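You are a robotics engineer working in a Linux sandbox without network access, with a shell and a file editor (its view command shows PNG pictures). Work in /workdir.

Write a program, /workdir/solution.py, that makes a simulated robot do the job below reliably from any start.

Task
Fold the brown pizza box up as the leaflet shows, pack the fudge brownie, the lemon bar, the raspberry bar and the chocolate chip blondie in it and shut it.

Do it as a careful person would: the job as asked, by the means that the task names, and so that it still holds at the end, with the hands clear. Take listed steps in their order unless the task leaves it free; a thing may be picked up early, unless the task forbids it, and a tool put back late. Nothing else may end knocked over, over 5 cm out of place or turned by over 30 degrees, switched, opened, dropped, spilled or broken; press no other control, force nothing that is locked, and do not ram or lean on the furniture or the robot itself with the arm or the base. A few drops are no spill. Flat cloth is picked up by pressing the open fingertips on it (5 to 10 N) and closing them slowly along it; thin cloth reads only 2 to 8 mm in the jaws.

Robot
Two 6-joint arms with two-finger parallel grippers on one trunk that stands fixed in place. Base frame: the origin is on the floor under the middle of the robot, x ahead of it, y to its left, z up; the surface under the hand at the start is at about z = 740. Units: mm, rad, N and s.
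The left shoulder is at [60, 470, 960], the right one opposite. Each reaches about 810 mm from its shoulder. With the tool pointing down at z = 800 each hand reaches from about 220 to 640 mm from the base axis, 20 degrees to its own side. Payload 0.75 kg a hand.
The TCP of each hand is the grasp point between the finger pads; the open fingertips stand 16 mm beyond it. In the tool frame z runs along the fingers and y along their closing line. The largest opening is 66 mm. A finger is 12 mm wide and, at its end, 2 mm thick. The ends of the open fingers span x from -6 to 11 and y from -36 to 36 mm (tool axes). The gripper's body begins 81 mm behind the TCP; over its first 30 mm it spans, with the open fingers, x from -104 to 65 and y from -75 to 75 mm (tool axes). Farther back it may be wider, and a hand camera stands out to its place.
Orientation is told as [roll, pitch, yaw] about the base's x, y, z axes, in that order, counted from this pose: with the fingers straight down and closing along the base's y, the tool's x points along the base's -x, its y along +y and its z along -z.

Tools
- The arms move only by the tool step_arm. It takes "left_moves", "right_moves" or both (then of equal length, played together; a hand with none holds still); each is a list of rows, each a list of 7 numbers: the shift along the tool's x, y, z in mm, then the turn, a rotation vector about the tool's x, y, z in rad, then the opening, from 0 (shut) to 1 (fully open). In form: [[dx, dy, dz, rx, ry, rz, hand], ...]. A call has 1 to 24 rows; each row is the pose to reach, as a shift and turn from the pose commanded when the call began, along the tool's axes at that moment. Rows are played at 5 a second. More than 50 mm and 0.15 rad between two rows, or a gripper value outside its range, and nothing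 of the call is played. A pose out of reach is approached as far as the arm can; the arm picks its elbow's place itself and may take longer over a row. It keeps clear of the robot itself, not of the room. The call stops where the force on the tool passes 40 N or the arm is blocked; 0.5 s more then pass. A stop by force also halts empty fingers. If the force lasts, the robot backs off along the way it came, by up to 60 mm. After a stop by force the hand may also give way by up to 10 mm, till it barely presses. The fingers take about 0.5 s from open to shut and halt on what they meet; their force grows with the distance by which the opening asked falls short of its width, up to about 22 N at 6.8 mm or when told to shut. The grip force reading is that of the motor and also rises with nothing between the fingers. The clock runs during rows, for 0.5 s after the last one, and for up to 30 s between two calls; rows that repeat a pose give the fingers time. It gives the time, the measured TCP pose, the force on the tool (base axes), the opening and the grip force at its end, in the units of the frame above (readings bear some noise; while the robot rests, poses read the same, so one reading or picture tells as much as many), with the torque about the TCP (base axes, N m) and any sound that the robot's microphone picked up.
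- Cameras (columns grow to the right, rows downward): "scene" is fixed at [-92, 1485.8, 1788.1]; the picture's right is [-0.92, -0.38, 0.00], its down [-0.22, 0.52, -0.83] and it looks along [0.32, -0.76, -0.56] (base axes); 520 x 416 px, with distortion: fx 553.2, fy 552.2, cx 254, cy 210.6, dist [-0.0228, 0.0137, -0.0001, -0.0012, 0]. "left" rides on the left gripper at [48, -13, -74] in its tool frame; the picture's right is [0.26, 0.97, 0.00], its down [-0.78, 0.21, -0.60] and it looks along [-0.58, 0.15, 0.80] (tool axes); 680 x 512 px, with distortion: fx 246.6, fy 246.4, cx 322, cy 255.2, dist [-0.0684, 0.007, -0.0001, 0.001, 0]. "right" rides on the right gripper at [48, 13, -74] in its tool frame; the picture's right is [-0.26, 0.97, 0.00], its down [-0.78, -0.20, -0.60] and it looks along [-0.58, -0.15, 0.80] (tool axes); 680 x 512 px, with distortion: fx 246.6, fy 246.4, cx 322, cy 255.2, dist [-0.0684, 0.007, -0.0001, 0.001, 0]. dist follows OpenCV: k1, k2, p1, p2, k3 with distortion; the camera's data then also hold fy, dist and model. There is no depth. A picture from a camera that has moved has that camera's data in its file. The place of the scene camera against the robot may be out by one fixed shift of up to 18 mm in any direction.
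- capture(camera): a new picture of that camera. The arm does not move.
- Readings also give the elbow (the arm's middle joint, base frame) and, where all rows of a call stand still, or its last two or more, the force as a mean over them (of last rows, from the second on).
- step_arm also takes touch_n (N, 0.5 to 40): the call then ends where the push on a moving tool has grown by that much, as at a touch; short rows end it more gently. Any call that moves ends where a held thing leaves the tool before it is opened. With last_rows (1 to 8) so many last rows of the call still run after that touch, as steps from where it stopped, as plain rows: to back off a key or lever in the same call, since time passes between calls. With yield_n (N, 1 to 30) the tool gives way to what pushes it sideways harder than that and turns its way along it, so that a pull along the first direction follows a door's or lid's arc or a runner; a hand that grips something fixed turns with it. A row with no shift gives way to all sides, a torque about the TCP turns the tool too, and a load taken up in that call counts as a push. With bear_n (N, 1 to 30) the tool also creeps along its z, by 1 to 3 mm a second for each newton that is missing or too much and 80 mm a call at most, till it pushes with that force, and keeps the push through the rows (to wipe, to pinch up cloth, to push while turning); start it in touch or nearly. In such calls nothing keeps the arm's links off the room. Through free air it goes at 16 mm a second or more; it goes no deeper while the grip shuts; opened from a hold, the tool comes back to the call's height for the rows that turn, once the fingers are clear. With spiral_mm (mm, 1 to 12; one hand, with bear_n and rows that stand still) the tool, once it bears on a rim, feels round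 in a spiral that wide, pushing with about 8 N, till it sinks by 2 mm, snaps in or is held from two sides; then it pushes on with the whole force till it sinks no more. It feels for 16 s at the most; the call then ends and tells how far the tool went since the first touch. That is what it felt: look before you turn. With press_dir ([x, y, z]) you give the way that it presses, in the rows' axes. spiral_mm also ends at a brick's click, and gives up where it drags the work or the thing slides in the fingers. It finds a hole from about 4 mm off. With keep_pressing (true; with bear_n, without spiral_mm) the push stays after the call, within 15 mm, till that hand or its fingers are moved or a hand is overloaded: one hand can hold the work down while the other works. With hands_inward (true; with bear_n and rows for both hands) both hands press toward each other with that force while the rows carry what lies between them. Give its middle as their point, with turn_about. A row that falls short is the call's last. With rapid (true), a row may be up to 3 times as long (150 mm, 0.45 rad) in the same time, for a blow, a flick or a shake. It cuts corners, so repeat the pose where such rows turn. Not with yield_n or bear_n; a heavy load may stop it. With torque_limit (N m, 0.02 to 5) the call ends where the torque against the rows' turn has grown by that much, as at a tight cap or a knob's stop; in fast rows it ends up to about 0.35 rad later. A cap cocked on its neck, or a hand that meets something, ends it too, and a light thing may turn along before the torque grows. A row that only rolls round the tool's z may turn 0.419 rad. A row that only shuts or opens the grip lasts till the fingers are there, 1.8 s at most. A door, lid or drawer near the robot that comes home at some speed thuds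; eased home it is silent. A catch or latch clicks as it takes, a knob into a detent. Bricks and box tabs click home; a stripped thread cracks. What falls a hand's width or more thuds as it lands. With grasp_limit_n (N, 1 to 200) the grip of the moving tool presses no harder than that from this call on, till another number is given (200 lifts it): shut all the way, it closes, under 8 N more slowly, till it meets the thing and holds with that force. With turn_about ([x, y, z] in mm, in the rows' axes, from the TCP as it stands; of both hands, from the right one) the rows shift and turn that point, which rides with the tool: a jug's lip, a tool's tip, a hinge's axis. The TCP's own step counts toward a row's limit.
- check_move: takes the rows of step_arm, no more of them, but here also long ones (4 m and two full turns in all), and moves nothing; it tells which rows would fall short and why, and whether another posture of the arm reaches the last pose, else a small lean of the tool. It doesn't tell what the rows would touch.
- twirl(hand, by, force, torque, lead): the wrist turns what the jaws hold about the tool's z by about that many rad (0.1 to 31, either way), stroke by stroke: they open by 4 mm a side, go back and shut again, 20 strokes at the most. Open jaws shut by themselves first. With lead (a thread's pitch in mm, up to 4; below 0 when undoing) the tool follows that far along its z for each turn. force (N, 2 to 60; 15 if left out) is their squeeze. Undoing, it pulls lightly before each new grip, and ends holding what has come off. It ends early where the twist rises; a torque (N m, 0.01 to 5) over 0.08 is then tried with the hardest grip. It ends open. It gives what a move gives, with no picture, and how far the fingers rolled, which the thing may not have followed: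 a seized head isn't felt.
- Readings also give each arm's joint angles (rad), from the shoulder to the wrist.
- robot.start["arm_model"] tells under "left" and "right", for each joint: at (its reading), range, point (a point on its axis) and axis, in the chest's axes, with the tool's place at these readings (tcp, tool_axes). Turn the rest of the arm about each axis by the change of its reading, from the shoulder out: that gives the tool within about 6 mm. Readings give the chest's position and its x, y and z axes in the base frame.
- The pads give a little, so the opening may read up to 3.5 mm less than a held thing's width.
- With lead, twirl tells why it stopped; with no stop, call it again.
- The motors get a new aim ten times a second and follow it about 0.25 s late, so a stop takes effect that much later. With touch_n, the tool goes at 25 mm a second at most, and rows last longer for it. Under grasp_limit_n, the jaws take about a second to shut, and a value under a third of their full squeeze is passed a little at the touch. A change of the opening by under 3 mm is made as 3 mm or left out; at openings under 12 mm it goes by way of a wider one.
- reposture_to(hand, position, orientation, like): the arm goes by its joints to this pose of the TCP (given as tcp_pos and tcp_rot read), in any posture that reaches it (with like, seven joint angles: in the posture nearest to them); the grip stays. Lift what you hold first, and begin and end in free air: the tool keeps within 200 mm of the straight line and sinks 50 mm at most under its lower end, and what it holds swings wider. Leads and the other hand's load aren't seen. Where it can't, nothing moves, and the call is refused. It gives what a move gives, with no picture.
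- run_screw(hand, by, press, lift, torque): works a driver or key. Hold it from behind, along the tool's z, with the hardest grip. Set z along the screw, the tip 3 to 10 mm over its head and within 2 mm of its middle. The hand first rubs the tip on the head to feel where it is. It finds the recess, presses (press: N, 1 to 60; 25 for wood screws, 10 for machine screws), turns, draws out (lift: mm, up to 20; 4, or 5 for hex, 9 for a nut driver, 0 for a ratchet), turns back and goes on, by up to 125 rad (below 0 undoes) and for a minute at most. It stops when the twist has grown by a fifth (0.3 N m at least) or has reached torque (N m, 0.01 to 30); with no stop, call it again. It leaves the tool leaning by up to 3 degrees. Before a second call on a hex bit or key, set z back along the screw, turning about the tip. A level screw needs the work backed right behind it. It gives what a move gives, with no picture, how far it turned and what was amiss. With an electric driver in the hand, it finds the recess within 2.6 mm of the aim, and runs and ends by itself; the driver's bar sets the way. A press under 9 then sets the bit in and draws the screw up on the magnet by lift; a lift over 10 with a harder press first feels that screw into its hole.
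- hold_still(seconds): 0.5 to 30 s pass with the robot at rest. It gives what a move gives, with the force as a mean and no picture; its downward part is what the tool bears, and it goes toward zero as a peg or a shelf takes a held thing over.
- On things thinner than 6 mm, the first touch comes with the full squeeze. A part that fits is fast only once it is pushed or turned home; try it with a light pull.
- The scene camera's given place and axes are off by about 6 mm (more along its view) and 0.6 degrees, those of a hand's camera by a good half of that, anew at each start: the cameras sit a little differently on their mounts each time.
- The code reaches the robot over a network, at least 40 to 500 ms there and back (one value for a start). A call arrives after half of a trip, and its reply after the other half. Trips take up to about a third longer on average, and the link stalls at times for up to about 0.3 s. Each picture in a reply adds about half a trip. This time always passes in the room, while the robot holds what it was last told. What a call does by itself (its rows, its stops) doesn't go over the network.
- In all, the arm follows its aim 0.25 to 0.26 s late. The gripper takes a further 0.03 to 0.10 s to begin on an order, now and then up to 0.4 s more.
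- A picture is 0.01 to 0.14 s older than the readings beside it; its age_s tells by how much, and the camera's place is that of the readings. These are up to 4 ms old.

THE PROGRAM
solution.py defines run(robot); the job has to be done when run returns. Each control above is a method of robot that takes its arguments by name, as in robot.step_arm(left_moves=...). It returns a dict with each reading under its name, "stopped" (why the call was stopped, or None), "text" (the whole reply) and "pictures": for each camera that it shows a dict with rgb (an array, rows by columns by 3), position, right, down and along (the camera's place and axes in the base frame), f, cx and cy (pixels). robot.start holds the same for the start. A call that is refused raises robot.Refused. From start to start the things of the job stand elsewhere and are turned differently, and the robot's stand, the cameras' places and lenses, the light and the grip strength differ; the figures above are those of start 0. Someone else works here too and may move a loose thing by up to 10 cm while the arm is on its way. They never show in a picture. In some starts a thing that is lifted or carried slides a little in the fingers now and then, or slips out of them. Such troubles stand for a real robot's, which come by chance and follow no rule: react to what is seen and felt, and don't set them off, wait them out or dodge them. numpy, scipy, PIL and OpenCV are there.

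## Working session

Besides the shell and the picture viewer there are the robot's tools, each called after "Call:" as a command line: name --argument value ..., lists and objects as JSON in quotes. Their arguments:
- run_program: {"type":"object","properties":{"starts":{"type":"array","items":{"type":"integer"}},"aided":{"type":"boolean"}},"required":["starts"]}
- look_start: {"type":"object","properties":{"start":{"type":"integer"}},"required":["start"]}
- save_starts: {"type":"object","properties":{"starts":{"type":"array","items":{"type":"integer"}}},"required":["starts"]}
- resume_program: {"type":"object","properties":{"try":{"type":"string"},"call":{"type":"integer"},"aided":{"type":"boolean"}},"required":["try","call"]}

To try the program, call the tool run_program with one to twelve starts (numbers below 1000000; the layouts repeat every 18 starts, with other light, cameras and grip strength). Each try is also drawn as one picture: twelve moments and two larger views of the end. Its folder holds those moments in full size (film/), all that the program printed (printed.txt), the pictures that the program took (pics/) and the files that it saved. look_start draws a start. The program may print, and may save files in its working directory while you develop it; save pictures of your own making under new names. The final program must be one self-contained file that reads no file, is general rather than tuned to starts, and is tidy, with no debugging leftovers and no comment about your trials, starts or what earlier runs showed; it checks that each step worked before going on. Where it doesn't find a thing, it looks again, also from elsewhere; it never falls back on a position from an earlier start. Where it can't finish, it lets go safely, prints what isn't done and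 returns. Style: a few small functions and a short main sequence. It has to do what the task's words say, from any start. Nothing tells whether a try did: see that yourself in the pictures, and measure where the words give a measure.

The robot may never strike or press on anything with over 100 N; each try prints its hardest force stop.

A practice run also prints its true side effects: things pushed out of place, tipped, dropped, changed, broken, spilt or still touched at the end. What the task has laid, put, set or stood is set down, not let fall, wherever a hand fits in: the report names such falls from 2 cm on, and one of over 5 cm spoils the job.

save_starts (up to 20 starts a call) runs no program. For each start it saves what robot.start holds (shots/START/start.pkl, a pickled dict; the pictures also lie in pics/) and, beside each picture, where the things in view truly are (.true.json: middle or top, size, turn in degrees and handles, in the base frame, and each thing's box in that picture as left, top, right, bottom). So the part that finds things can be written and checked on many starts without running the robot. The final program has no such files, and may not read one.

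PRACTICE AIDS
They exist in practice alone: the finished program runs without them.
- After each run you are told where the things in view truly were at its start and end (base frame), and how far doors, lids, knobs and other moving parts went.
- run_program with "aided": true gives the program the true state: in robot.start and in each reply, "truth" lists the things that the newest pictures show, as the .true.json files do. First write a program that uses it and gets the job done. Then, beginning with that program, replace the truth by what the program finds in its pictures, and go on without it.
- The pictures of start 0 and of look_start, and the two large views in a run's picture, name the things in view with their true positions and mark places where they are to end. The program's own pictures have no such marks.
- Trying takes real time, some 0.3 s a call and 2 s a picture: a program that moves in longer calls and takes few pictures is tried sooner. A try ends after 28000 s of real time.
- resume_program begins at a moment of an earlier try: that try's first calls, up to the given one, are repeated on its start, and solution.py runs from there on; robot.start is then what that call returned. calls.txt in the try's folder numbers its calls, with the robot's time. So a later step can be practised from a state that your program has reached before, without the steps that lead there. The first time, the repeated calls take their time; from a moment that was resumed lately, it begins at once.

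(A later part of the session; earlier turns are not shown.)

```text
truly, at the end (base frame, mm): brown pizza box middle [398.0, 194.0, 1097.0], turned -14.0 degrees; fudge brownie middle [446.0, -160.0, 754.0], turned -78.0 degrees; brown pizza box inside top [397.0, 196.0, 1097.0], turned -14.0 degrees; lemon bar middle [458.0, -234.0, 754.0], turned -80.0 degrees; raspberry bar middle [555.0, -143.0, 754.0], turned -82.0 degrees; brown pizza box left side middle [341.0, 209.0, 996.0], turned to 22.9 degrees (shut 90.0, open 0.0); brown pizza box left back ear middle [376.0, 327.0, 993.0], turned to 0.0 degrees (shut 90.0, open 0.0); brown pizza box left front ear middle [307.0, 91.0, 998.0], turned to 0.0 degrees (shut 90.0, open 0.0); brown pizza box back wall middle [433.0, 312.0, 1094.0], turned to -2.4 degrees (shut 90.0, open 0.0); brown pizza box front wall middle [363.0, 76.0, 1099.0], turned to -0.1 degrees (shut 90.0, open 0.0); brown pizza box wall top middle [355.0, 47.0, 1100.0], turned to -0.0 degrees (shut 90.0, open 0.0); brown pizza box right side middle [446.0, 182.0, 1204.0], turned to 0.1 degrees (shut 90.0, open 0.0); brown pizza box inner wall middle [347.0, 19.0, 1100.0], turned to 0.0 degrees (shut 90.0, open 0.0); brown pizza box right back ear middle [480.0, 300.0, 1201.0], turned to 0.9 degrees (shut 90.0, open 0.0); brown pizza box right front ear middle [412.0, 65.0, 1206.0], turned to 0.0 degrees (shut 90.0, open 0.0); brown pizza box left lid wing middle [430.0, 438.0, 990.0], turned to 0.7 degrees (shut 90.0, open 0.0)
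truly, parts that move: brown pizza box front wall turns from 90 (shut) to 0 (open) degrees: -0 at the start, -0.1 to 0.1 on the way, -0.1 at the end; brown pizza box left side turns from 90 (shut) to 0 (open) degrees: 0 at the start, 0 to 54 on the way, 22.9 at the end; brown pizza box right side turns from 90 (shut) to 0 (open) degrees: 0 at the start, 0 to 0.1 on the way, 0.1 at the end; brown pizza box back wall turns from 90 (shut) to 0 (open) degrees: -0 at the start, -2.9 to 0.1 on the way, -2.4 at the end; brown pizza box wall top turns from 90 (shut) to 0 (open) degrees: -0 at the start, -0 to -0 on the way, -0 at the end; brown pizza box left front ear turns from 90 (shut) to 0 (open) degrees: -0 at the start, -0 to -0 on the way, 0 at the end; brown pizza box right front ear turns from 90 (shut) to 0 (open) degrees: -0 at the start, -0 to -0 on the way, 0 at the end; brown pizza box left back ear turns from 90 (shut) to 0 (open) degrees: 0 at the start, 0 to 0 on the way, 0 at the end

start 30: the program ran to its end; ended at 2945 s after 1505 calls; force stops 16, the hardest at 58 N; side effects: bake berry bar broken; picture: runs/121_start30/film.png
truly, at the start (base frame, mm): brown pizza box middle [507.0, 284.0, 741.0], turned -3.0 degrees; fudge brownie middle [387.0, -63.0, 754.0], turned -112.0 degrees; brown pizza box inside top [507.0, 286.0, 743.0], turned -3.0 degrees; lemon bar middle [355.0, -132.0, 754.0], turned -114.0 degrees; raspberry bar middle [486.0, -110.0, 754.0], turned -116.0 degrees; chocolate chip blondie middle [455.0, -178.0, 754.0], turned -118.0 degrees; brown pizza box left side middle [389.0, 291.0, 741.0], turned to 0.0 degrees (shut 90.0, open 0.0); brown pizza box front wall middle [499.0, 161.0, 741.0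], turned to -0.0 degrees (shut 90.0, open 0.0); brown pizza box left front ear middle [382.0, 168.0, 741.0], turned to -0.0 degrees (shut 90.0, open 0.0); brown pizza box back wall middle [514.0, 407.0, 741.0], turned to -0.0 degrees (shut 90.0, open 0.0); brown pizza box left back ear middle [396.0, 413.0, 741.0], turned to 0.0 degrees (shut 90.0, open 0.0); brown pizza box wall top middle [498.0, 131.0, 741.0], turned to -0.0 degrees (shut 90.0, open 0.0); brown pizza box right side middle [625.0, 277.0, 741.0], turned to 0.0 degrees (shut 90.0, open 0.0); brown pizza box inner wall middle [496.0, 102.0, 741.0], turned to -0.0 degrees (shut 90.0, open 0.0); brown pizza box right front ear middle [617.0, 155.0, 741.0], turned to -0.0 degrees (shut 90.0, open 0.0); brown pizza box right back ear middle [631.0, 399.0, 741.0], turned to 0.0 degrees (shut 90.0, open 0.0)
truly, at the end (base frame, mm): brown pizza box inside top [425.0, 218.0, 743.0], turned -8.0 degrees; brown pizza box lid middle [426.0, 223.0, 795.0], turned to 91.1 degrees (shut 90.0, open 0.0); brown pizza box wall top middle [412.0, 124.0, 795.0], turned to 77.7 degrees (shut 90.0, open 0.0); small baking sheet middle [421.0, -121.0, 746.0], turned -115.0 degrees; brown pizza box left lid wing middle [319.0, 234.0, 802.0], turned to -19.1 degrees (shut 90.0, open 0.0); brown pizza box lid flap middle [413.0, 132.0, 773.0], turned to 88.7 degrees (shut 90.0, open 0.0); brown pizza box inner wall middle [412.0, 128.0, 770.0], turned to 101.4 degrees (shut 90.0, open 0.0); brown pizza box front wall middle [412.0, 121.0, 768.0], turned to 89.6 degrees (shut 90.0, open 0.0); brown pizza box left side middle [334.0, 229.0, 768.0], turned to 89.2 degrees (shut 90.0, open 0.0); brown pizza box right lid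 wing middle [511.0, 207.0, 774.0], turned to 89.5 degrees (shut 90.0, open 0.0); brown pizza box right side middle [516.0, 204.0, 768.0], turned to 89.2 degrees (shut 90.0, open 0.0); air vent middle [410.0, -295.0, 751.0], turned -90.0 degrees; brown pizza box back wall middle [438.0, 313.0, 768.0], turned to 88.5 degrees (shut 90.0, open 0.0); bottle collar middle [500.0, -295.0, 752.0], turned -90.0 degrees; bottle nipple middle [400.0, -380.0, 758.0], turned -90.0 degrees; training bottle middle [485.0, -390.0, 789.0], turned -90.0 degrees
truly, parts that move: brown pizza box left side turns from 90 (shut) to 0 (open) degrees: 0 at the start, 0 to 152.9 on the way, 89.2 at the end; brown pizza box front wall turns from 90 (shut) to 0 (open) degrees: -0 at the start, -0.1 to 90.6 on the way, 89.6 at the end; brown pizza box left front ear turns from 90 (shut) to 0 (open) degrees: -0 at the start, -52.4 to 144.3 on the way, 89.6 at the end; brown pizza box back wall turns from 90 (shut) to 0 (open) degrees: -0 at the start, -2.1 to 91.3 on the way, 88.5 at the end; brown pizza box left back ear turns from 90 (shut) to 0 (open) degrees: 0 at the start, -52.4 to 142.9 on the way, 89.5 at the end; brown pizza box wall top turns from 90 (shut) to 0 (open) degrees: -0 at the start, -0.1 to 83.2 on the way, 77.7 at the end; brown pizza box right side turns from 90 (shut) to 0 (open) degrees: 0 at the start, 0 to 149.2 on the way, 89.2 at the end; brown pizza box inner wall turns from 90 (shut) to 0 (open) degrees: -0 at the start, -0 to 138.9 on the way, 101.4 at the end

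start 31: the program ran to its end; ended at 224 s after 166 calls; force stops 3, the hardest at 49 N; side effects: none; picture: runs/121_start31/film.png
truly, at the start (base frame, mm): brown pizza box middle [359.0, 304.0, 741.0], turned -27.0 degrees; fudge brownie middle [519.0, 22.0, 754.0], turned -165.0 degrees; brown pizza box inside top [360.0, 305.0, 743.0], turned -27.0 degrees; lemon bar middle [446.0, 6.0, 754.0], turned -167.0 degrees; raspberry bar middle [543.0, -85.0, 754.0], turned -169.0 degrees; chocolate chip blondie middle [470.0, -101.0, 754.0], turned -171.0 degrees; air vent middle [360.0, -245.0, 751.0], turned -90.0 degrees; bottle collar middle [450.0, -245.0, 752.0], turned -90.0 degrees; small baking sheet middle [495.0, -40.0, 746.0], turned -168.0 degrees; brown pizza box front wall middle [303.0, 194.0, 741.0], turned to -0.0 degrees (shut 90.0, open 0.0); brown pizza box wall top middle [289.0, 168.0, 741.0], turned to -0.0 degrees (shut 90.0, open 0.0); handle ring middle [275.0, -300.0, 757.0], turned -90.0 degrees; brown pizza box right side middle [464.0, 250.0, 741.0], turned to 0.0 degrees (shut 90.0, open 0.0); brown pizza box right front ear middle [408.0, 141.0, 741.0], turned to -0.0 degrees (shut 90.0, open 0.0); brown pizza box inner wall middle [276.0, 141.0, 741.0], turned to -0.0 degrees (shut 90.0, open 0.0); training bottle middle [435.0, -340.0, 789.0], turned -90.0 degrees
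truly, at the end (base frame, mm): brown pizza box middle [287.0, 369.0, 741.0], turned -28.0 degrees; fudge brownie middle [519.0, 22.0, 754.0], turned -165.0 degrees; brown pizza box inside top [288.0, 371.0, 743.0], turned -28.0 degrees; lemon bar middle [446.0, 6.0, 754.0], turned -167.0 degrees; raspberry bar middle [543.0, -85.0, 754.0], turned -169.0 degrees; chocolate chip blondie middle [470.0, -101.0, 754.0], turned -171.0 degrees; brown pizza box right side middle [390.0, 316.0, 752.0], turned to 22.7 degrees (shut 90.0, open 0.0); brown pizza box right front ear middle [334.0, 207.0, 752.0], turned to -0.3 degrees (shut 90.0, open 0.0); brown pizza box right back ear middle [447.0, 425.0, 752.0], turned to -0.2 degrees (shut 90.0, open 0.0); brown pizza box front wall middle [230.0, 260.0, 742.0], turned to 0.0 degrees (shut 90.0, open 0.0); brown pizza box back wall middle [344.0, 479.0, 741.0], turned to -0.0 degrees (shut 90.0, open 0.0); brown pizza box wall top middle [217.0, 234.0, 742.0], turned to 0.5 degrees (shut 90.0, open 0.0); brown pizza box inner wall middle [203.0, 208.0, 742.0], turned to 0.5 degrees (shut 90.0, open 0.0); brown pizza box left side middle [183.0, 424.0, 742.0], turned to 0.2 degrees (shut 90.0, open 0.0); brown pizza box right lid wing middle [496.0, 537.0, 742.0], turned to 0.5 degrees (shut 90.0, open 0.0); brown pizza box left front ear middle [126.0, 315.0, 741.0], turned to -0.3 degrees (shut 90.0, open 0.0)
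truly, parts that move: brown pizza box front wall turns from 90 (shut) to 0 (open) degrees: -0 at the start, -0 to 0.1 on the way, 0 at the end; brown pizza box wall top turns from 90 (shut) to 0 (open) degrees: -0 at the start, -0 to 0.5 on the way, 0.5 at the end; brown pizza box right side turns from 90 (shut) to 0 (open) degrees: 0 at the start, 0 to 45.3 on the way, 22.7 at the end; brown pizza box right front ear turns from 90 (shut) to 0 (open) degrees: -0 at the start, -0.3 to -0 on the way, -0.3 at the end; brown pizza box inner wall turns from 90 (shut) to 0 (open) degrees: -0 at the start, -0 to 0.5 on the way, 0.5 at the end; brown pizza box left lid wing turns from 90 (shut) to 0 (open) degrees: 0 at the start, 0 to 0 on the way, 0 at the end; brown pizza box left back ear turns from 90 (shut) to 0 (open) degrees: 0 at the start, 0 to 0.9 on the way, 0.8 at the end; brown pizza box lid turns from 90 (shut) to 0 (open) degrees: 0 at the start, 0 to 0 on the way, 0 at the end

start 32: the program ran to its end; ended at 2125 s after 1374 calls; force stops 3, the hardest at 52 N; side effects: none; picture: runs/121_start32/film.png
truly, at the start (base frame, mm): brown pizza box middle [397.0, 294.0, 741.0], turned -14.0 degrees; fudge brownie middle [370.0, -104.0, 754.0], turned -6.0 degrees; brown pizza box inside top [397.0, 296.0, 743.0], turned -14.0 degrees; lemon bar middle [445.0, -115.0, 754.0], turned -8.0 degrees; raspberry bar middle [387.0, 5.0, 754.0], turned -10.0 degrees; chocolate chip blondie middle [461.0, -7.0, 754.0], turned -12.0 degrees; brown pizza box front wall middle [366.0, 175.0, 741.0], turned to -0.0 degrees (shut 90.0, open 0.0); brown pizza box wall top middle [358.0, 146.0, 741.0], turned to -0.0 degrees (shut 90.0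, open 0.0); brown pizza box left front ear middle [252.0, 205.0, 741.0], turned to -0.0 degrees (shut 90.0, open 0.0); brown pizza box left side middle [282.0, 324.0, 741.0], turned to 0.0 degrees (shut 90.0, open 0.0); brown pizza box inner wall middle [351.0, 117.0, 741.0], turned to -0.0 degrees (shut 90.0, open 0.0); brown pizza box right front ear middle [480.0, 146.0, 741.0], turned to -0.0 degrees (shut 90.0, open 0.0); brown pizza box right side middle [511.0, 265.0, 741.0], turned to 0.0 degrees (shut 90.0, open 0.0); small baking sheet middle [416.0, -55.0, 746.0], turned -9.0 degrees; brown pizza box back wall middle [427.0, 414.0, 741.0], turned to -0.0 degrees (shut 90.0, open 0.0); air vent middle [360.0, -245.0, 751.0], turned -90.0 degrees
truly, at the end (base frame, mm): brown pizza box inside top [500.0, 182.0, 743.0], turned -10.0 degrees; brown pizza box lid middle [501.0, 187.0, 792.0], turned to 93.9 degrees (shut 90.0, open 0.0); brown pizza box wall top middle [484.0, 88.0, 795.0], turned to 78.5 degrees (shut 90.0, open 0.0); bottle collar middle [450.0, -245.0, 752.0], turned -90.0 degrees; air vent middle [360.0, -245.0, 751.0], turned -90.0 degrees; training bottle middle [435.0, -340.0, 789.0], turned -90.0 degrees; small baking sheet middle [416.0, -58.0, 746.0], turned -8.0 degrees; brown pizza box inner wall middle [484.0, 92.0, 770.0], turned to 100.5 degrees (shut 90.0, open 0.0); brown pizza box lid flap middle [485.0, 96.0, 767.0], turned to 85.9 degrees (shut 90.0, open 0.0); brown pizza box front wall middle [483.0, 85.0, 768.0], turned to 89.6 degrees (shut 90.0, open 0.0); brown pizza box left lid wing middle [414.0, 199.0, 771.0], turned to 89.7 degrees (shut 90.0, open 0.0); travel cap middle [535.0, -260.0, 761.0], turned -90.0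 degrees; brown pizza box left side middle [410.0, 195.0, 768.0], turned to 91.4 degrees (shut 90.0, open 0.0); brown pizza box right lid wing middle [586.0, 169.0, 771.0], turned to 90.5 degrees (shut 90.0, open 0.0); bottle nipple middle [350.0, -330.0, 758.0], turned -90.0 degrees; brown pizza box right side middle [590.0, 164.0, 768.0], turned to 89.6 degrees (shut 90.0, open 0.0)
truly, parts that move: brown pizza box front wall turns from 90 (shut) to 0 (open) degrees: -0 at the start, -1.2 to 98.3 on the way, 89.6 at the end; brown pizza box wall top turns from 90 (shut) to 0 (open) degrees: -0 at the start, -0 to 80.9 on the way, 78.5 at the end; brown pizza box left front ear turns from 90 (shut) to 0 (open) degrees: -0 at the start, -48.3 to 145.4 on the way, 89.6 at the end; brown pizza box left side turns from 90 (shut) to 0 (open) degrees: 0 at the start, 0 to 151.7 on the way, 91.4 at the end; brown pizza box inner wall turns from 90 (shut) to 0 (open) degrees: -0 at the start, -0 to 138.6 on the way, 100.5 at the end; brown pizza box right front ear turns from 90 (shut) to 0 (open) degrees: -0 at the start, -17.3 to 133.7 on the way, 89.6 at the end; brown pizza box right side turns from 90 (shut) to 0 (open) degrees: 0 at the start, 0 to 142.3 on the way, 89.6 at the end; brown pizza box back wall turns from 90 (shut) to 0 (open) degrees: -0 at the start, -2.7 to 90.5 on the way, 87.7 at the end

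start 34: the program ran to its end; ended at 2581 s after 1335 calls; force stops 1, the hardest at 55 N; side effects: none; picture: runs/121_start34/film.png
truly, at the start (base frame, mm): brown pizza box middle [399.0, 158.0, 741.0], turned 25.0 degrees; fudge brownie middle [376.0, -182.0, 754.0], turned -81.0 degrees; brown pizza box inside top [399.0, 160.0, 743.0], turned 25.0 degrees; lemon bar middle [383.0, -257.0, 754.0], turned -83.0 degrees; raspberry bar middle [485.0, -172.0, 754.0], turned -85.0 degrees; chocolate chip blondie middle [493.0, -246.0, 754.0], turned -87.0 degrees; small baking sheet middle [434.0, -214.0, 746.0], turned -84.0 degrees; brown pizza box left side middle [292.0, 108.0, 741.0], turned to 0.0 degrees (shut 90.0, open 0.0); brown pizza box left front ear middle [344.0, -3.0, 741.0], turned to -0.0 degrees (shut 90.0, open 0.0); brown pizza box front wall middle [451.0, 46.0, 741.0], turned to -0.0 degrees (shut 90.0, open 0.0); brown pizza box inner wall middle [476.0, -8.0, 741.0], turned to -0.0 degrees (shut 90.0, open 0.0); brown pizza box left back ear middle [241.0, 220.0, 741.0], turned to 0.0 degrees (shut 90.0, open 0.0); bottle collar middle [450.0, -445.0, 752.0], turned -90.0 degrees; air vent middle [360.0, -445.0, 751.0], turned -90.0 degrees; brown pizza box back wall middle [348.0, 270.0, 741.0], turned to -0.0 degrees (shut 90.0, open 0.0); brown pizza box wall top middle [464.0, 19.0, 741.0], turned to -0.0 degrees (shut 90.0, open 0.0)
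truly, at the end (base frame, mm): brown pizza box inside top [433.0, 162.0, 743.0], turned 4.0 degrees; brown pizza box wall top middle [440.0, 67.0, 795.0], turned to 80.0 degrees (shut 90.0, open 0.0); brown pizza box lid middle [433.0, 166.0, 791.0], turned to 92.6 degrees (shut 90.0, open 0.0); small baking sheet middle [434.0, -214.0, 746.0], turned -84.0 degrees; brown pizza box inner wall middle [440.0, 71.0, 770.0], turned to 99.1 degrees (shut 90.0, open 0.0); brown pizza box front wall middle [440.0, 64.0, 768.0], turned to 89.6 degrees (shut 90.0, open 0.0); brown pizza box lid flap middle [439.0, 75.0, 766.0], turned to 87.5 degrees (shut 90.0, open 0.0); brown pizza box left lid wing middle [346.0, 157.0, 770.0], turned to 89.8 degrees (shut 90.0, open 0.0); brown pizza box left side middle [342.0, 154.0, 768.0], turned to 91.4 degrees (shut 90.0, open 0.0); brown pizza box right side middle [525.0, 167.0, 768.0], turned to 89.5 degrees (shut 90.0, open 0.0); brown pizza box back wall middle [426.0, 257.0, 768.0], turned to 89.4 degrees (shut 90.0, open 0.0); box leaflet middle [700.0, 133.0, 873.0], turned -82.0 degrees
truly, parts that move: brown pizza box left side turns from 90 (shut) to 0 (open) degrees: 0 at the start, 0 to 151.1 on the way, 91.4 at the end; brown pizza box left front ear turns from 90 (shut) to 0 (open) degrees: -0 at the start, -46 to 143.6 on the way, 89.6 at the end; brown pizza box front wall turns from 90 (shut) to 0 (open) degrees: -0 at the start, -0.1 to 92.3 on the way, 89.6 at the end; brown pizza box inner wall turns from 90 (shut) to 0 (open) degrees: -0 at the start, -0 to 140.9 on the way, 99.1 at the end; brown pizza box left back ear turns from 90 (shut) to 0 (open) degrees: 0 at the start, -46 to 140.5 on the way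, 89.6 at the end; brown pizza box back wall turns from 90 (shut) to 0 (open) degrees: -0 at the start, -1.2 to 90.5 on the way, 89.4 at the end; brown pizza box wall top turns from 90 (shut) to 0 (open) degrees: -0 at the start, -0 to 82.6 on the way, 80 at the end; brown pizza box right lid wing turns from 90 (shut) to 0 (open) degrees: 0 at the start, 0 to 151.5 on the way, 88.1 at the end
```

```bash
cd /workdir; cat lg.sh; for s in 29 31; do echo "=== $s"; cat $(find runs/121_start$s -name log.txt) | cut -c1-420 | tail -32; done
```

```text
#!/bin/bash
# lg.sh RUN FROM TO [width]
f=$(find runs/$1* -name log.txt | head -1)
awk "/$2/{p=1} p{print} /$3/{if(p&&n++>=0&&\$0!~/$2/)exit}" $f | sed -E 's/ (l|r)(f|b)e-?[0-9]+(\([-0-9]+\))?//g; s/stopped in row//; s/the force on the tool passed its limit//; s/the held thing left the tool/HELD/' | cut -c1-${4:-420}
=== 29
misfit [1.3 1.1 1.1 2.2 3.1 3.1 1.5 0.8 1.2 3.2 0.6]
gauge [-5.8 -0.7  0.   0.   0.  -0.3]
== mark find_box 43 49s
   plan 0.3 22.7 [430. 190.] -17 0
46 52s  [401 149] -17 sh0.88 err [-0.  -0.3] 0.0 
69 77s  [431 188] -16 sh0.92 err [ 0.6 -0.8] -0.0 
72 81s  [431 189] -16 sh0.95 err [ 0.9 -0.6] -0.1 
     a8<5,-3,0,0>[g59 F27 le12] a24<3,-2,1,0>[g58 F27 le31] a46<6,-2,0,0>[g54 F26 le54]
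   ! 107 ['stopped in row 2 (left hand): the force on the tool passed its limit at 40 N ; ']
113 131s LOST [431 188] -16 sh0.11>0.11>0.11 err [23.6 -6.8] -1.1 TILT58 le55(23)
116 135s LOST [431 188] -16 sh0.10>0.10>0.10 err [30.6 -7.8] -1.1 TILT65 le55(23)
119 138s LOST [431 188] -16 sh0.12>0.12>0.12 err [28.6 -5.8] -1.1 TILT65 le55(23)
Trouble: the box is not where it can be seen.
128 148s LOST [431 188] -16 sh0.03>0.03>0.03 err [28.6 -9.8] -2.1 TILT65 le55(23)
131 152s LOST [431 188] -16 sh0.00>0.09>0.09 err [27.6 -7.8] -1.1 TILT65 le55(23)
134 155s LOST [431 188] -16 sh0.03>0.03>0.03 err [28.6 -5.8] -1.1 TILT65 le55(23)
Trouble: the box is not where it can be seen.
=== 31
misfit [2.  2.4 1.3 1.9 3.8 2.2 0.9 0.6 0.9 0.8 0.8]
gauge [1.8 0.8 0.  0.  0.  0. ]
== mark find_box 43 53s
   plan 13.1 6.2 [330. 340.] -27 0
46 56s  [357 304] -27 sh0.89 err [-0.2 -0.2] 0.1 
69 82s  [328 346] -28 sh0.93 err [-0.1  0.2] 0.6 
72 87s  [328 346] -29 sh0.91 err [0.  0.2] 0.3 
     a8<-3,1,1,0>[g62 F26 ri13] a24<-6,4,0,0>[g59 F27 ri30]
   ! 107 ["left hand out of reach, : row 3 (row 3: the arm can't take that pose from this posture; short by 3.0 mm and 0.017 rad)"]
     a36<-2,3,0,0>[g42 F26 ri10]
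   ! 108 ['stopped in row 1 (left hand): the force on the tool passed its limit at 49 N ; ']
     f46[g6 F30 ]
Trouble: the left hand cannot reach [409. 302. 770.].
   ! 112 ['stopped in row 2 (left hand): the force on the tool passed its limit at 44 N ; ']
121 151s  [305 359] -29 sh0.83 err [-0.5 -0.6] 0.3 ri0(10)
     a8[g60 F26 ri26] a24<-7,4,1,0>[g57 F30 ri45]
   ! 155 ['stopped in row 7 (left hand): the force on the tool passed its limit at 42 N ; ']
     a46<-13,8,0,0>[g39 F22 ri23] f46[g26 F30 ] f46[g14 F23 ] f46[g7 F22 ]
Trouble: the left hand cannot reach [417. 298. 772.].
```

```bash
cd /workdir; sed -n 1,27p src/hands.py; sed -n 75,218p src/hands.py; sed -n 254,306p src/hands.py; cat src/room.py
```

```text
# ---------------------------------------------------------------- what the hands do to card
SIDES = {-1: 'left', 1: 'right'}


class Jaws:
    """Poses for jaws that close across a line on the box: x outward from the line, z up from the table."""

    def __init__(self, arm, box, point, out):
        self.frame = box.base @ pose(point, np.c_[out, np.cross(Z, out), Z])
        self.out, self.along = self.frame[:3, 0], self.frame[:3, 1]
        self.flip = -1 if cos(heading(self.along) - arm.away(self.frame[:3, 3])) > 0 else 1

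    def tip(self, gap):
        """The outer fingertip in the tool's frame; the inner one for a gap below 0."""
        return np.array([0, self.flip * gap / 2, TIP])

    def outer(self, x, z, tilt=0, gap=0):
        """The outer fingertip at (x, z), the hand leaning inward by tilt."""
        return self.frame @ at([x, 0, z], turn(-Y, tilt) @ axes(-Z, self.flip * X), self.tip(gap))

    def inner(self, x, z, tilt, gap):
        return self.outer(x, z, tilt, -gap)

    def inner_x(self, T, gap):
        return xf(inv(self.frame) @ T, self.tip(-gap))[0]


def drag(arm, box, spot):
    """Slide the blank to a spot with both fingertips pressed on its floor."""
    jaws = look(arm, box, [0, 35, CARD], -Y)
    land(arm, jaws, 33, 66, 14)
    way = np.r_[(spot - box.base)[:2, 3], 0]
    path = arm.line(pose(way + 6 * unit(way)) @ arm.T, step=8)
    for first in range(0, len(path), 6):
        arm.press(path[first:first + 6], -14 * Z + 5.6 * unit(way))
    box.base = pose(way) @ box.base
    let_up(arm)


def let_up(arm):
    arm.load(-3 * Z)
    arm.go(arm.T, rest=1)
    arm.rise()


def take_wall(arm, box, sx, spot=None):
    """Grip a side wall, which sets it upright, and slide the box by it to a spot."""
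    jaws = look(arm, box, [sx * 91.4, 35, 0], sx * X)
    arm.go(jaws.outer(4, 75), 50)
    arm.travel(arm.T)
    arm.go(jaws.outer(4, 24), step=12)
    arm.go(jaws.outer(-2, 24, 5), 0, rest=6, grasp_limit_n=8)
    arm.go(arm.T, rest=4, grasp_limit_n=16)
    if spot is not None:
        goal = spot @ inv(box.base) @ arm.T
        arm.follow([(between(arm.T, goal, t), 0) for t in steps(0, 1, 2 * len(arm.line(goal)))])
        box.base = spot
    trace(arm, 'wall')  #D
    arm.go(arm.T, 30, rest=1)
    arm.rise(70)
    box.expect(SIDES[sx], 88, 5)


def plan_move(arm, box, touches, shove):
    """Where to slide the box for these touches: (bother left, bother saved, spot, wall to take it by or 0)."""
    plans = []
    for sx in [sx for sx, side in SIDES.items() if box[side] > 65] or [0]:
        grip = (arm, (sx * 91.4, 35, 24), -Z)
        spot, left, saved = box.room.best_spot(box, touches + [grip], shove, sx != 0)
        plans.append((left + arm.strain(box.point(*grip[1])[None], -Z[None])[0], saved, spot, sx))
    return min(plans, key=lambda plan: plan[0])


def make_room(arm, box, touches, shove=pose()):
    """Slide the box to where these touches are in easy reach and nothing is in the way."""
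    for _ in range(4):
        left, saved, spot, sx = plan_move(arm, box, touches, shove)
        if saved >= 1.5: print(f'   plan {left:.1f} {saved:.1f}', spot[:2, 3], round(heading(spot[:3, 0])), sx)  #D
        if saved < 1.5:
            break
        take_wall(arm, box, sx, spot) if sx else drag(arm, box, spot)
        look(arm, box, [sx * 91.4, 35, 0], sx * X if sx else -Y)
    box.spot = box.base


def pry(arm, jaws, tilt, z, angle, end, least):
    """Pinch a low panel between its edge and the pinned inner fingertip and tip it up.

    The blank is pushed along a little as the hand leans, which keeps the edge on the outer finger.
    Gives the inner fingertip's place, the tilt, and whether the panel has folded between the jaws.
    """
    def pinch():
        arm.press([(arm.T, max(least, arm.gap - 18))] * 5, -26 * Z, grasp_limit_n=6)
        for _ in range(2):
            rock(tilt + 0.35, 4)

    def rock(to, rows, squeeze=14):
        nonlocal tilt
        x = jaws.inner_x(arm.T, arm.gap)
        keys = steps((x, tilt), (x - 0.3 * max(to - tilt, 0) - (squeeze > 0 > tilt), to), rows)
        path = [(jaws.inner(u, z, a, arm.gap), max(least, arm.gap - squeeze)) for u, a in keys]
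        arm.press(path, -26 * Z - squeeze / 4 * jaws.out, jaws.tip(-60), grasp_limit_n=7.5)
        tilt = to

    if angle < 3:  # Lifted a hair, the edge stays up by a millimetre, and the finger gets a deeper hold.
        level, wide = tilt, arm.gap
        pinch()
        rock(level + 2.3, 3)
        arm.press([(arm.T, min(wide + 3, 66))] * 4, -26 * Z)
        rock(level - 0.2, 3, 0)
    pinch()
    width = arm.gap
    stiff = [(a, 1) for a in np.arange(9, 20, 1.5)] if angle < 6 else [(15, 5)]
    for to, rows in [(2.5, 4), (7.5, 4), *stiff, (24, 6), (36, 9), (end, 7)]:
        rock(to, rows)
        if to in (7.5, 24, end) or arm.gap < width - 11: trace(arm, f'a{tilt:.0f}')  #D
        if arm.gap < width - 11:
            break
    return jaws.inner_x(arm.T, arm.gap), tilt, arm.gap < width - 11 and angle + tilt > 29


def stroke(arm, box, jaws, width, angle, peak, wait, apex=None):
    """Bend a panel once toward `peak` degrees, the inner fingertip pinning the card inside its crease."""
    reach = apex or width * cos(angle) + CARD / 2 * sin(angle)
    pin = min(63 - reach, 8 if apex else width - 3 if angle > 12 else 12)
    gap, rest = min(66, reach + pin + 4), 180 - peak
    end = 35 if pin > 45 else 40 if pin > 30 else 38 if apex and angle > 15 else 46
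    if peak > 90 + end:
        least = (pin * sin(rest) + CARD / 2 * (1 - cos(rest))) / sin(end + rest)
    else:
        least = (pin - width * cos(rest)) * cos(end) + width * sin(rest) * sin(end) + 1
    tilt, z = land(arm, jaws, reach - 4 if apex else gap - pin, gap, 26 if angle < 40 else 18, 12 if apex else 0)
    x = first = jaws.inner_x(arm.T, gap)
    folded = angle > 40
    if not folded:
        x, tilt, folded = pry(arm, jaws, tilt, z, angle, end, least)

    def lean(to, count, weight, **options):
        path = [(jaws.inner(x, z, a, g), g) for a, g in steps((tilt, arm.gap), to, count)]
        arm.press(path, -weight * Z, jaws.tip(-60), **options)
        if to[0] == end: trace(arm, f'f{to[0]:.0f}')  #D
        return to[0]

    if folded:
        half = max(tilt, 0.8 * end), 0.75 * arm.gap + 0.25 * least
        for key in (half, *steps(half, (end, least), 2)):
            tilt = lean(key, 6, 20, grasp_limit_n=14)
        arm.robot.hold_still(seconds=wait)
    arm.force_trim = 0
    lean((25 if folded else min(tilt, 36), 66), 9 if folded else 3, 10)
    slid = min(x - first + gap - reach - pin, 0) * jaws.out
    back = np.r_[(box.spot - box.base)[:2, 3], 0] - slid
    back *= 50 / max(norm(back), 50)
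    if norm(back) > 8:
        arm.press(arm.line(pose(back) @ arm.T, step=7), -12 * Z + 5 * unit(back), jaws.tip(-60))
        slid = slid + back
    box.base = pose(slid) @ box.base
    if apex and angle > 15:
        arm.load(-3 * Z)
        arm.go(arm.T, rest=1)
        arm.load()
        arm.go(arm.T @ pose(-100 * Z), step=10)
    else:
        let_up(arm)


def front_reach(box):
    """How far the front wall's top stands out from its crease."""
    return 53.2 * cos(box['front']) + max(0, 6.6 * cos(box['front'] + box['top'])) + CARD / 2


def fold_sides(left, right, box):
    """Fold up both side walls, first the one that is easier to get at."""
    def bother(sx):
        return plan_move(left, box, *crease_needs(left, sx * 91.4 * X, sx * X, 53))[0]

    for sx in sorted(SIDES, key=bother):
        crease(left, box, SIDES[sx], 53, 84, 162)


def fold_ear(arm, box, sx, sy):
    """Pin the floor with one fingertip in a corner and sweep the ear round with the other.

    A back ear has to stay well in, or the back wall would jam under it.
    """
    name = SIDES[sx] + (' front ear' if sy < 0 else ' back ear')
    pin = np.array([sx * 76.4, sy * 62.3, CARD])
    for tries in range(6):
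        make_room(arm, box, [(arm, pin, -Z), (arm, (sx * 110, sy * 120, CARD), -Z)], at(pin, turn(Z, 7 * sx * sy), pin))
        look(arm, box, [sx * 60, sy * 80, 0], sy * Y, 130)
        if box[name] > (62 if sy < 0 else 82 - tries):
            return
        flip = Jaws(arm, box, pin, sy * Y).flip

        def held(swing, gap, z=-0.5):
            out = np.array([-sx * cos(swing), -sy * sin(swing), 0])
            return box.base @ at(pin + z * Z, turn(np.cross(out, Z), 5) @ axes(-Z, flip * out), (0, -flip * gap / 2, TIP))

        def sweep(keys):
            for start, end in zip(keys, keys[1:]):
                arm.press([(held(*key), key[1]) for key in steps(start, end, 5)], -16 * Z, (0, -20 * flip, TIP))
                if end[0] in (-85, -46, -120): trace(arm, f'e{-end[0]}')  #D

        arm.travel(held(-146, 66, 90))
        arm.go(held(-146, 66, 8), step=14)
        arm.go(held(-146, 66, -1), step=4)
        for _ in range(2):
            arm.press([(held(-146, 66), 66)] * 2, -16 * Z, (0, -20 * flip, TIP))
        sweep([(-146, 66), (-128, 66), (-110, 60), (-85, 45), (-65, 28), (-46, 15), (-35, 3.5)])
        trace(arm, 'in')  #D
        arm.robot.hold_still(seconds=30)
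        sweep([(-35, arm.gap + 3), (-48, 20), (-62, 30), (-85, 46), (-120, 60)])
        arm.rise(80)
        box.expect(name, 70, 30)
        box.expect(name.split()[0], 76)
    raise Trouble(f'the {name} does not stay folded')


def fold_ears(left, right, box):
    for sy in (-1, 1):
        for sx in SIDES:
            fold_ear(left, box, sx, sy)


# ---------------------------------------------------------------- room to work in
def from_above(views, points, bias=4):
    """The colours of points (rows, columns, 3), mostly from the pictures that look straight down on them."""
    total, colour = 1e-15, 0
    for view in views:
        pixels, rays = view.pixels(points), unit(points - view.T[:3, 3])
        weight = (rays[..., 2:] ** bias) * ((view.read(view.clear, pixels) > 0.99) & (rays @ view.T[:3, 2] > 0.3))[..., None]
        total = total + weight
        colour = colour + weight * np.stack([view.read(view.rgb[..., k], pixels) for k in range(3)], -1)
    return (colour / total).astype(np.float32)


def square(size):
    return np.ones((size, size), np.uint8)


def spread(spots, points, shift=1):
    return np.einsum('sij,nj->sni', spots[:, :3, :3], points) + shift * spots[:, None, :3, 3]


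class Room:
    """The table's front edge, and how far each place is from the things that stand about."""

    CELLS = np.mgrid[100:800:4, -500:900:4, TABLE:TABLE + 1].T[0].swapaxes(0, 1)

    def __init__(self, views, box):
        colour = from_above(views, self.CELLS)
        green = colour[..., 1]
        bare = (colour.min(2) > 0.8 * colour.max(2)) & (green > 0.72)
        bare &= green > 0.9 * cv2.morphologyEx(green, cv2.MORPH_CLOSE, square(5))
        card = BLANK.flat_panel(xf(inv(box.base), self.CELLS).reshape(-1, 3)).reshape(bare.shape) >= 0
        card = cv2.dilate(card.astype(np.uint8), square(5)) > 0
        x = self.CELLS[..., 0]
        ahead = ~card & (abs(self.CELLS[..., 1] - 200) < 400)
        self.edge = x[np.argmax((bare & ahead).sum(1) > 0.7 * ahead.sum(1)), 0]
        taken = (~bare & ~card & (x > self.edge + 24)).astype(np.uint8)
        _, label, stats, _ = cv2.connectedComponentsWithStats(taken)
        taken = cv2.morphologyEx(taken * (stats[label, cv2.CC_STAT_AREA] > 8), cv2.MORPH_CLOSE, square(9))
        taken |= np.maximum.accumulate(taken * (x > 500))
        self.gaps = 4 * (cv2.distanceTransform(1 - taken, cv2.DIST_L2, 5) - cv2.distanceTransform(taken, cv2.DIST_L2, 5))

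    def clearance(self, points):
        cells = (points[..., :2] - self.CELLS[0, 0, :2]) / 4
        return map_coordinates(self.gaps, [cells[..., 0], cells[..., 1]], order=1, mode='nearest')

    def keep_free(self, point, radius):
        self.gaps = np.minimum(self.gaps, norm((self.CELLS - point)[..., :2], axis=2) - radius)

    def crowding(self, box, spots, shove=pose()):
        """How badly the card, lying at each spot and shoved along, crowds the things around it."""
        card = placed(BLANK.frames(np.eye(4), box.angles), BLANK.owner, BLANK.point)[BLANK.crease < 0][::3]
        card = card[card[:, 2] < 70]
        return (14 - self.clearance(spread(spots, np.r_[card, xf(shove, card)])).min(1)).clip(0) ** 2 / 64

    def best_spot(self, box, touches, shove, turning):
        """The best spot near the box for touches (arm, tip, pointing), and how much bother it has and saves."""
        yaws = np.arange(-30, 31, 5) if turning else []
        spots = np.array([box.base] + [on_table(x, y, yaw) for x in range(320, 541, 10) for y in range(60, 341, 10)
                                       for yaw in [box.yaw, *yaws]])
        bother = self.crowding(box, spots, shove)
        bother += norm((spots - box.base) @ np.transpose([(0, -200, 0, 1), (0, 350, 0, 1)]), axis=1).mean(1) / 150
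        for arm, tip, pointing in touches:
            tips = spread(spots, [tip])[:, 0]
            bother += arm.strain(tips, spread(spots, [pointing], 0)[:, 0])
            if tip[2] < 1:
                bother += (np.maximum(22 - self.clearance(tips), self.edge + 20 - tips[:, 0]).clip(0) / 5) ** 2
        for k in bother.argsort()[:60]:
            way = self.crowding(box, np.array([between(box.base, spots[k], t) for t in np.linspace(0, 1, 6)]))
            bother[k] += way.max() - max(way[0], way[-1])
        return spots[bother.argmin()], bother.min(), bother[0] - bother.min()
```

```bash
cd /workdir; ls; wc -l src/*.py; cat lg.sh; ls runs | tail -15
```

```text
dry.py
last.py
lg.sh
log.txt
mk.py
offv.py
old
pics
runs
shots
solution.py
src
start0
t19.py
t20.py
t21.py
t22.py
t23.py
t24.py
t25.py
t26.py
t27.py
t28.py
t29.py
t30.py
t31.py
t32.py
t33.py
tools.py
top.py
v
  240 src/arm.py
  193 src/bars.py
   91 src/blank.py
  121 src/box.py
   68 src/dev.py
    4 src/e1.py
   15 src/e2.py
   26 src/e3.py
  107 src/front.py
   90 src/geo.py
  306 src/hands.py
    6 src/head.py
   48 src/job.py
  260 src/lid.py
   72 src/room.py
   61 src/survey.py
   97 src/view.py
 1805 total
#!/bin/bash
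# lg.sh RUN FROM TO [width]
f=$(find runs/$1* -name log.txt | head -1)
awk "/$2/{p=1} p{print} /$3/{if(p&&n++>=0&&\$0!~/$2/)exit}" $f | sed -E 's/ (l|r)(f|b)e-?[0-9]+(\([-0-9]+\))?//g; s/stopped in row//; s/the force on the tool passed its limit//; s/the held thing left the tool/HELD/' | cut -c1-${4:-420}
116_start24
117_start24
118_start24
119_start24
120_start24
121_start19
121_start21
121_start25
121_start26
121_start28
121_start29
121_start30
121_start31
121_start32
121_start34
```

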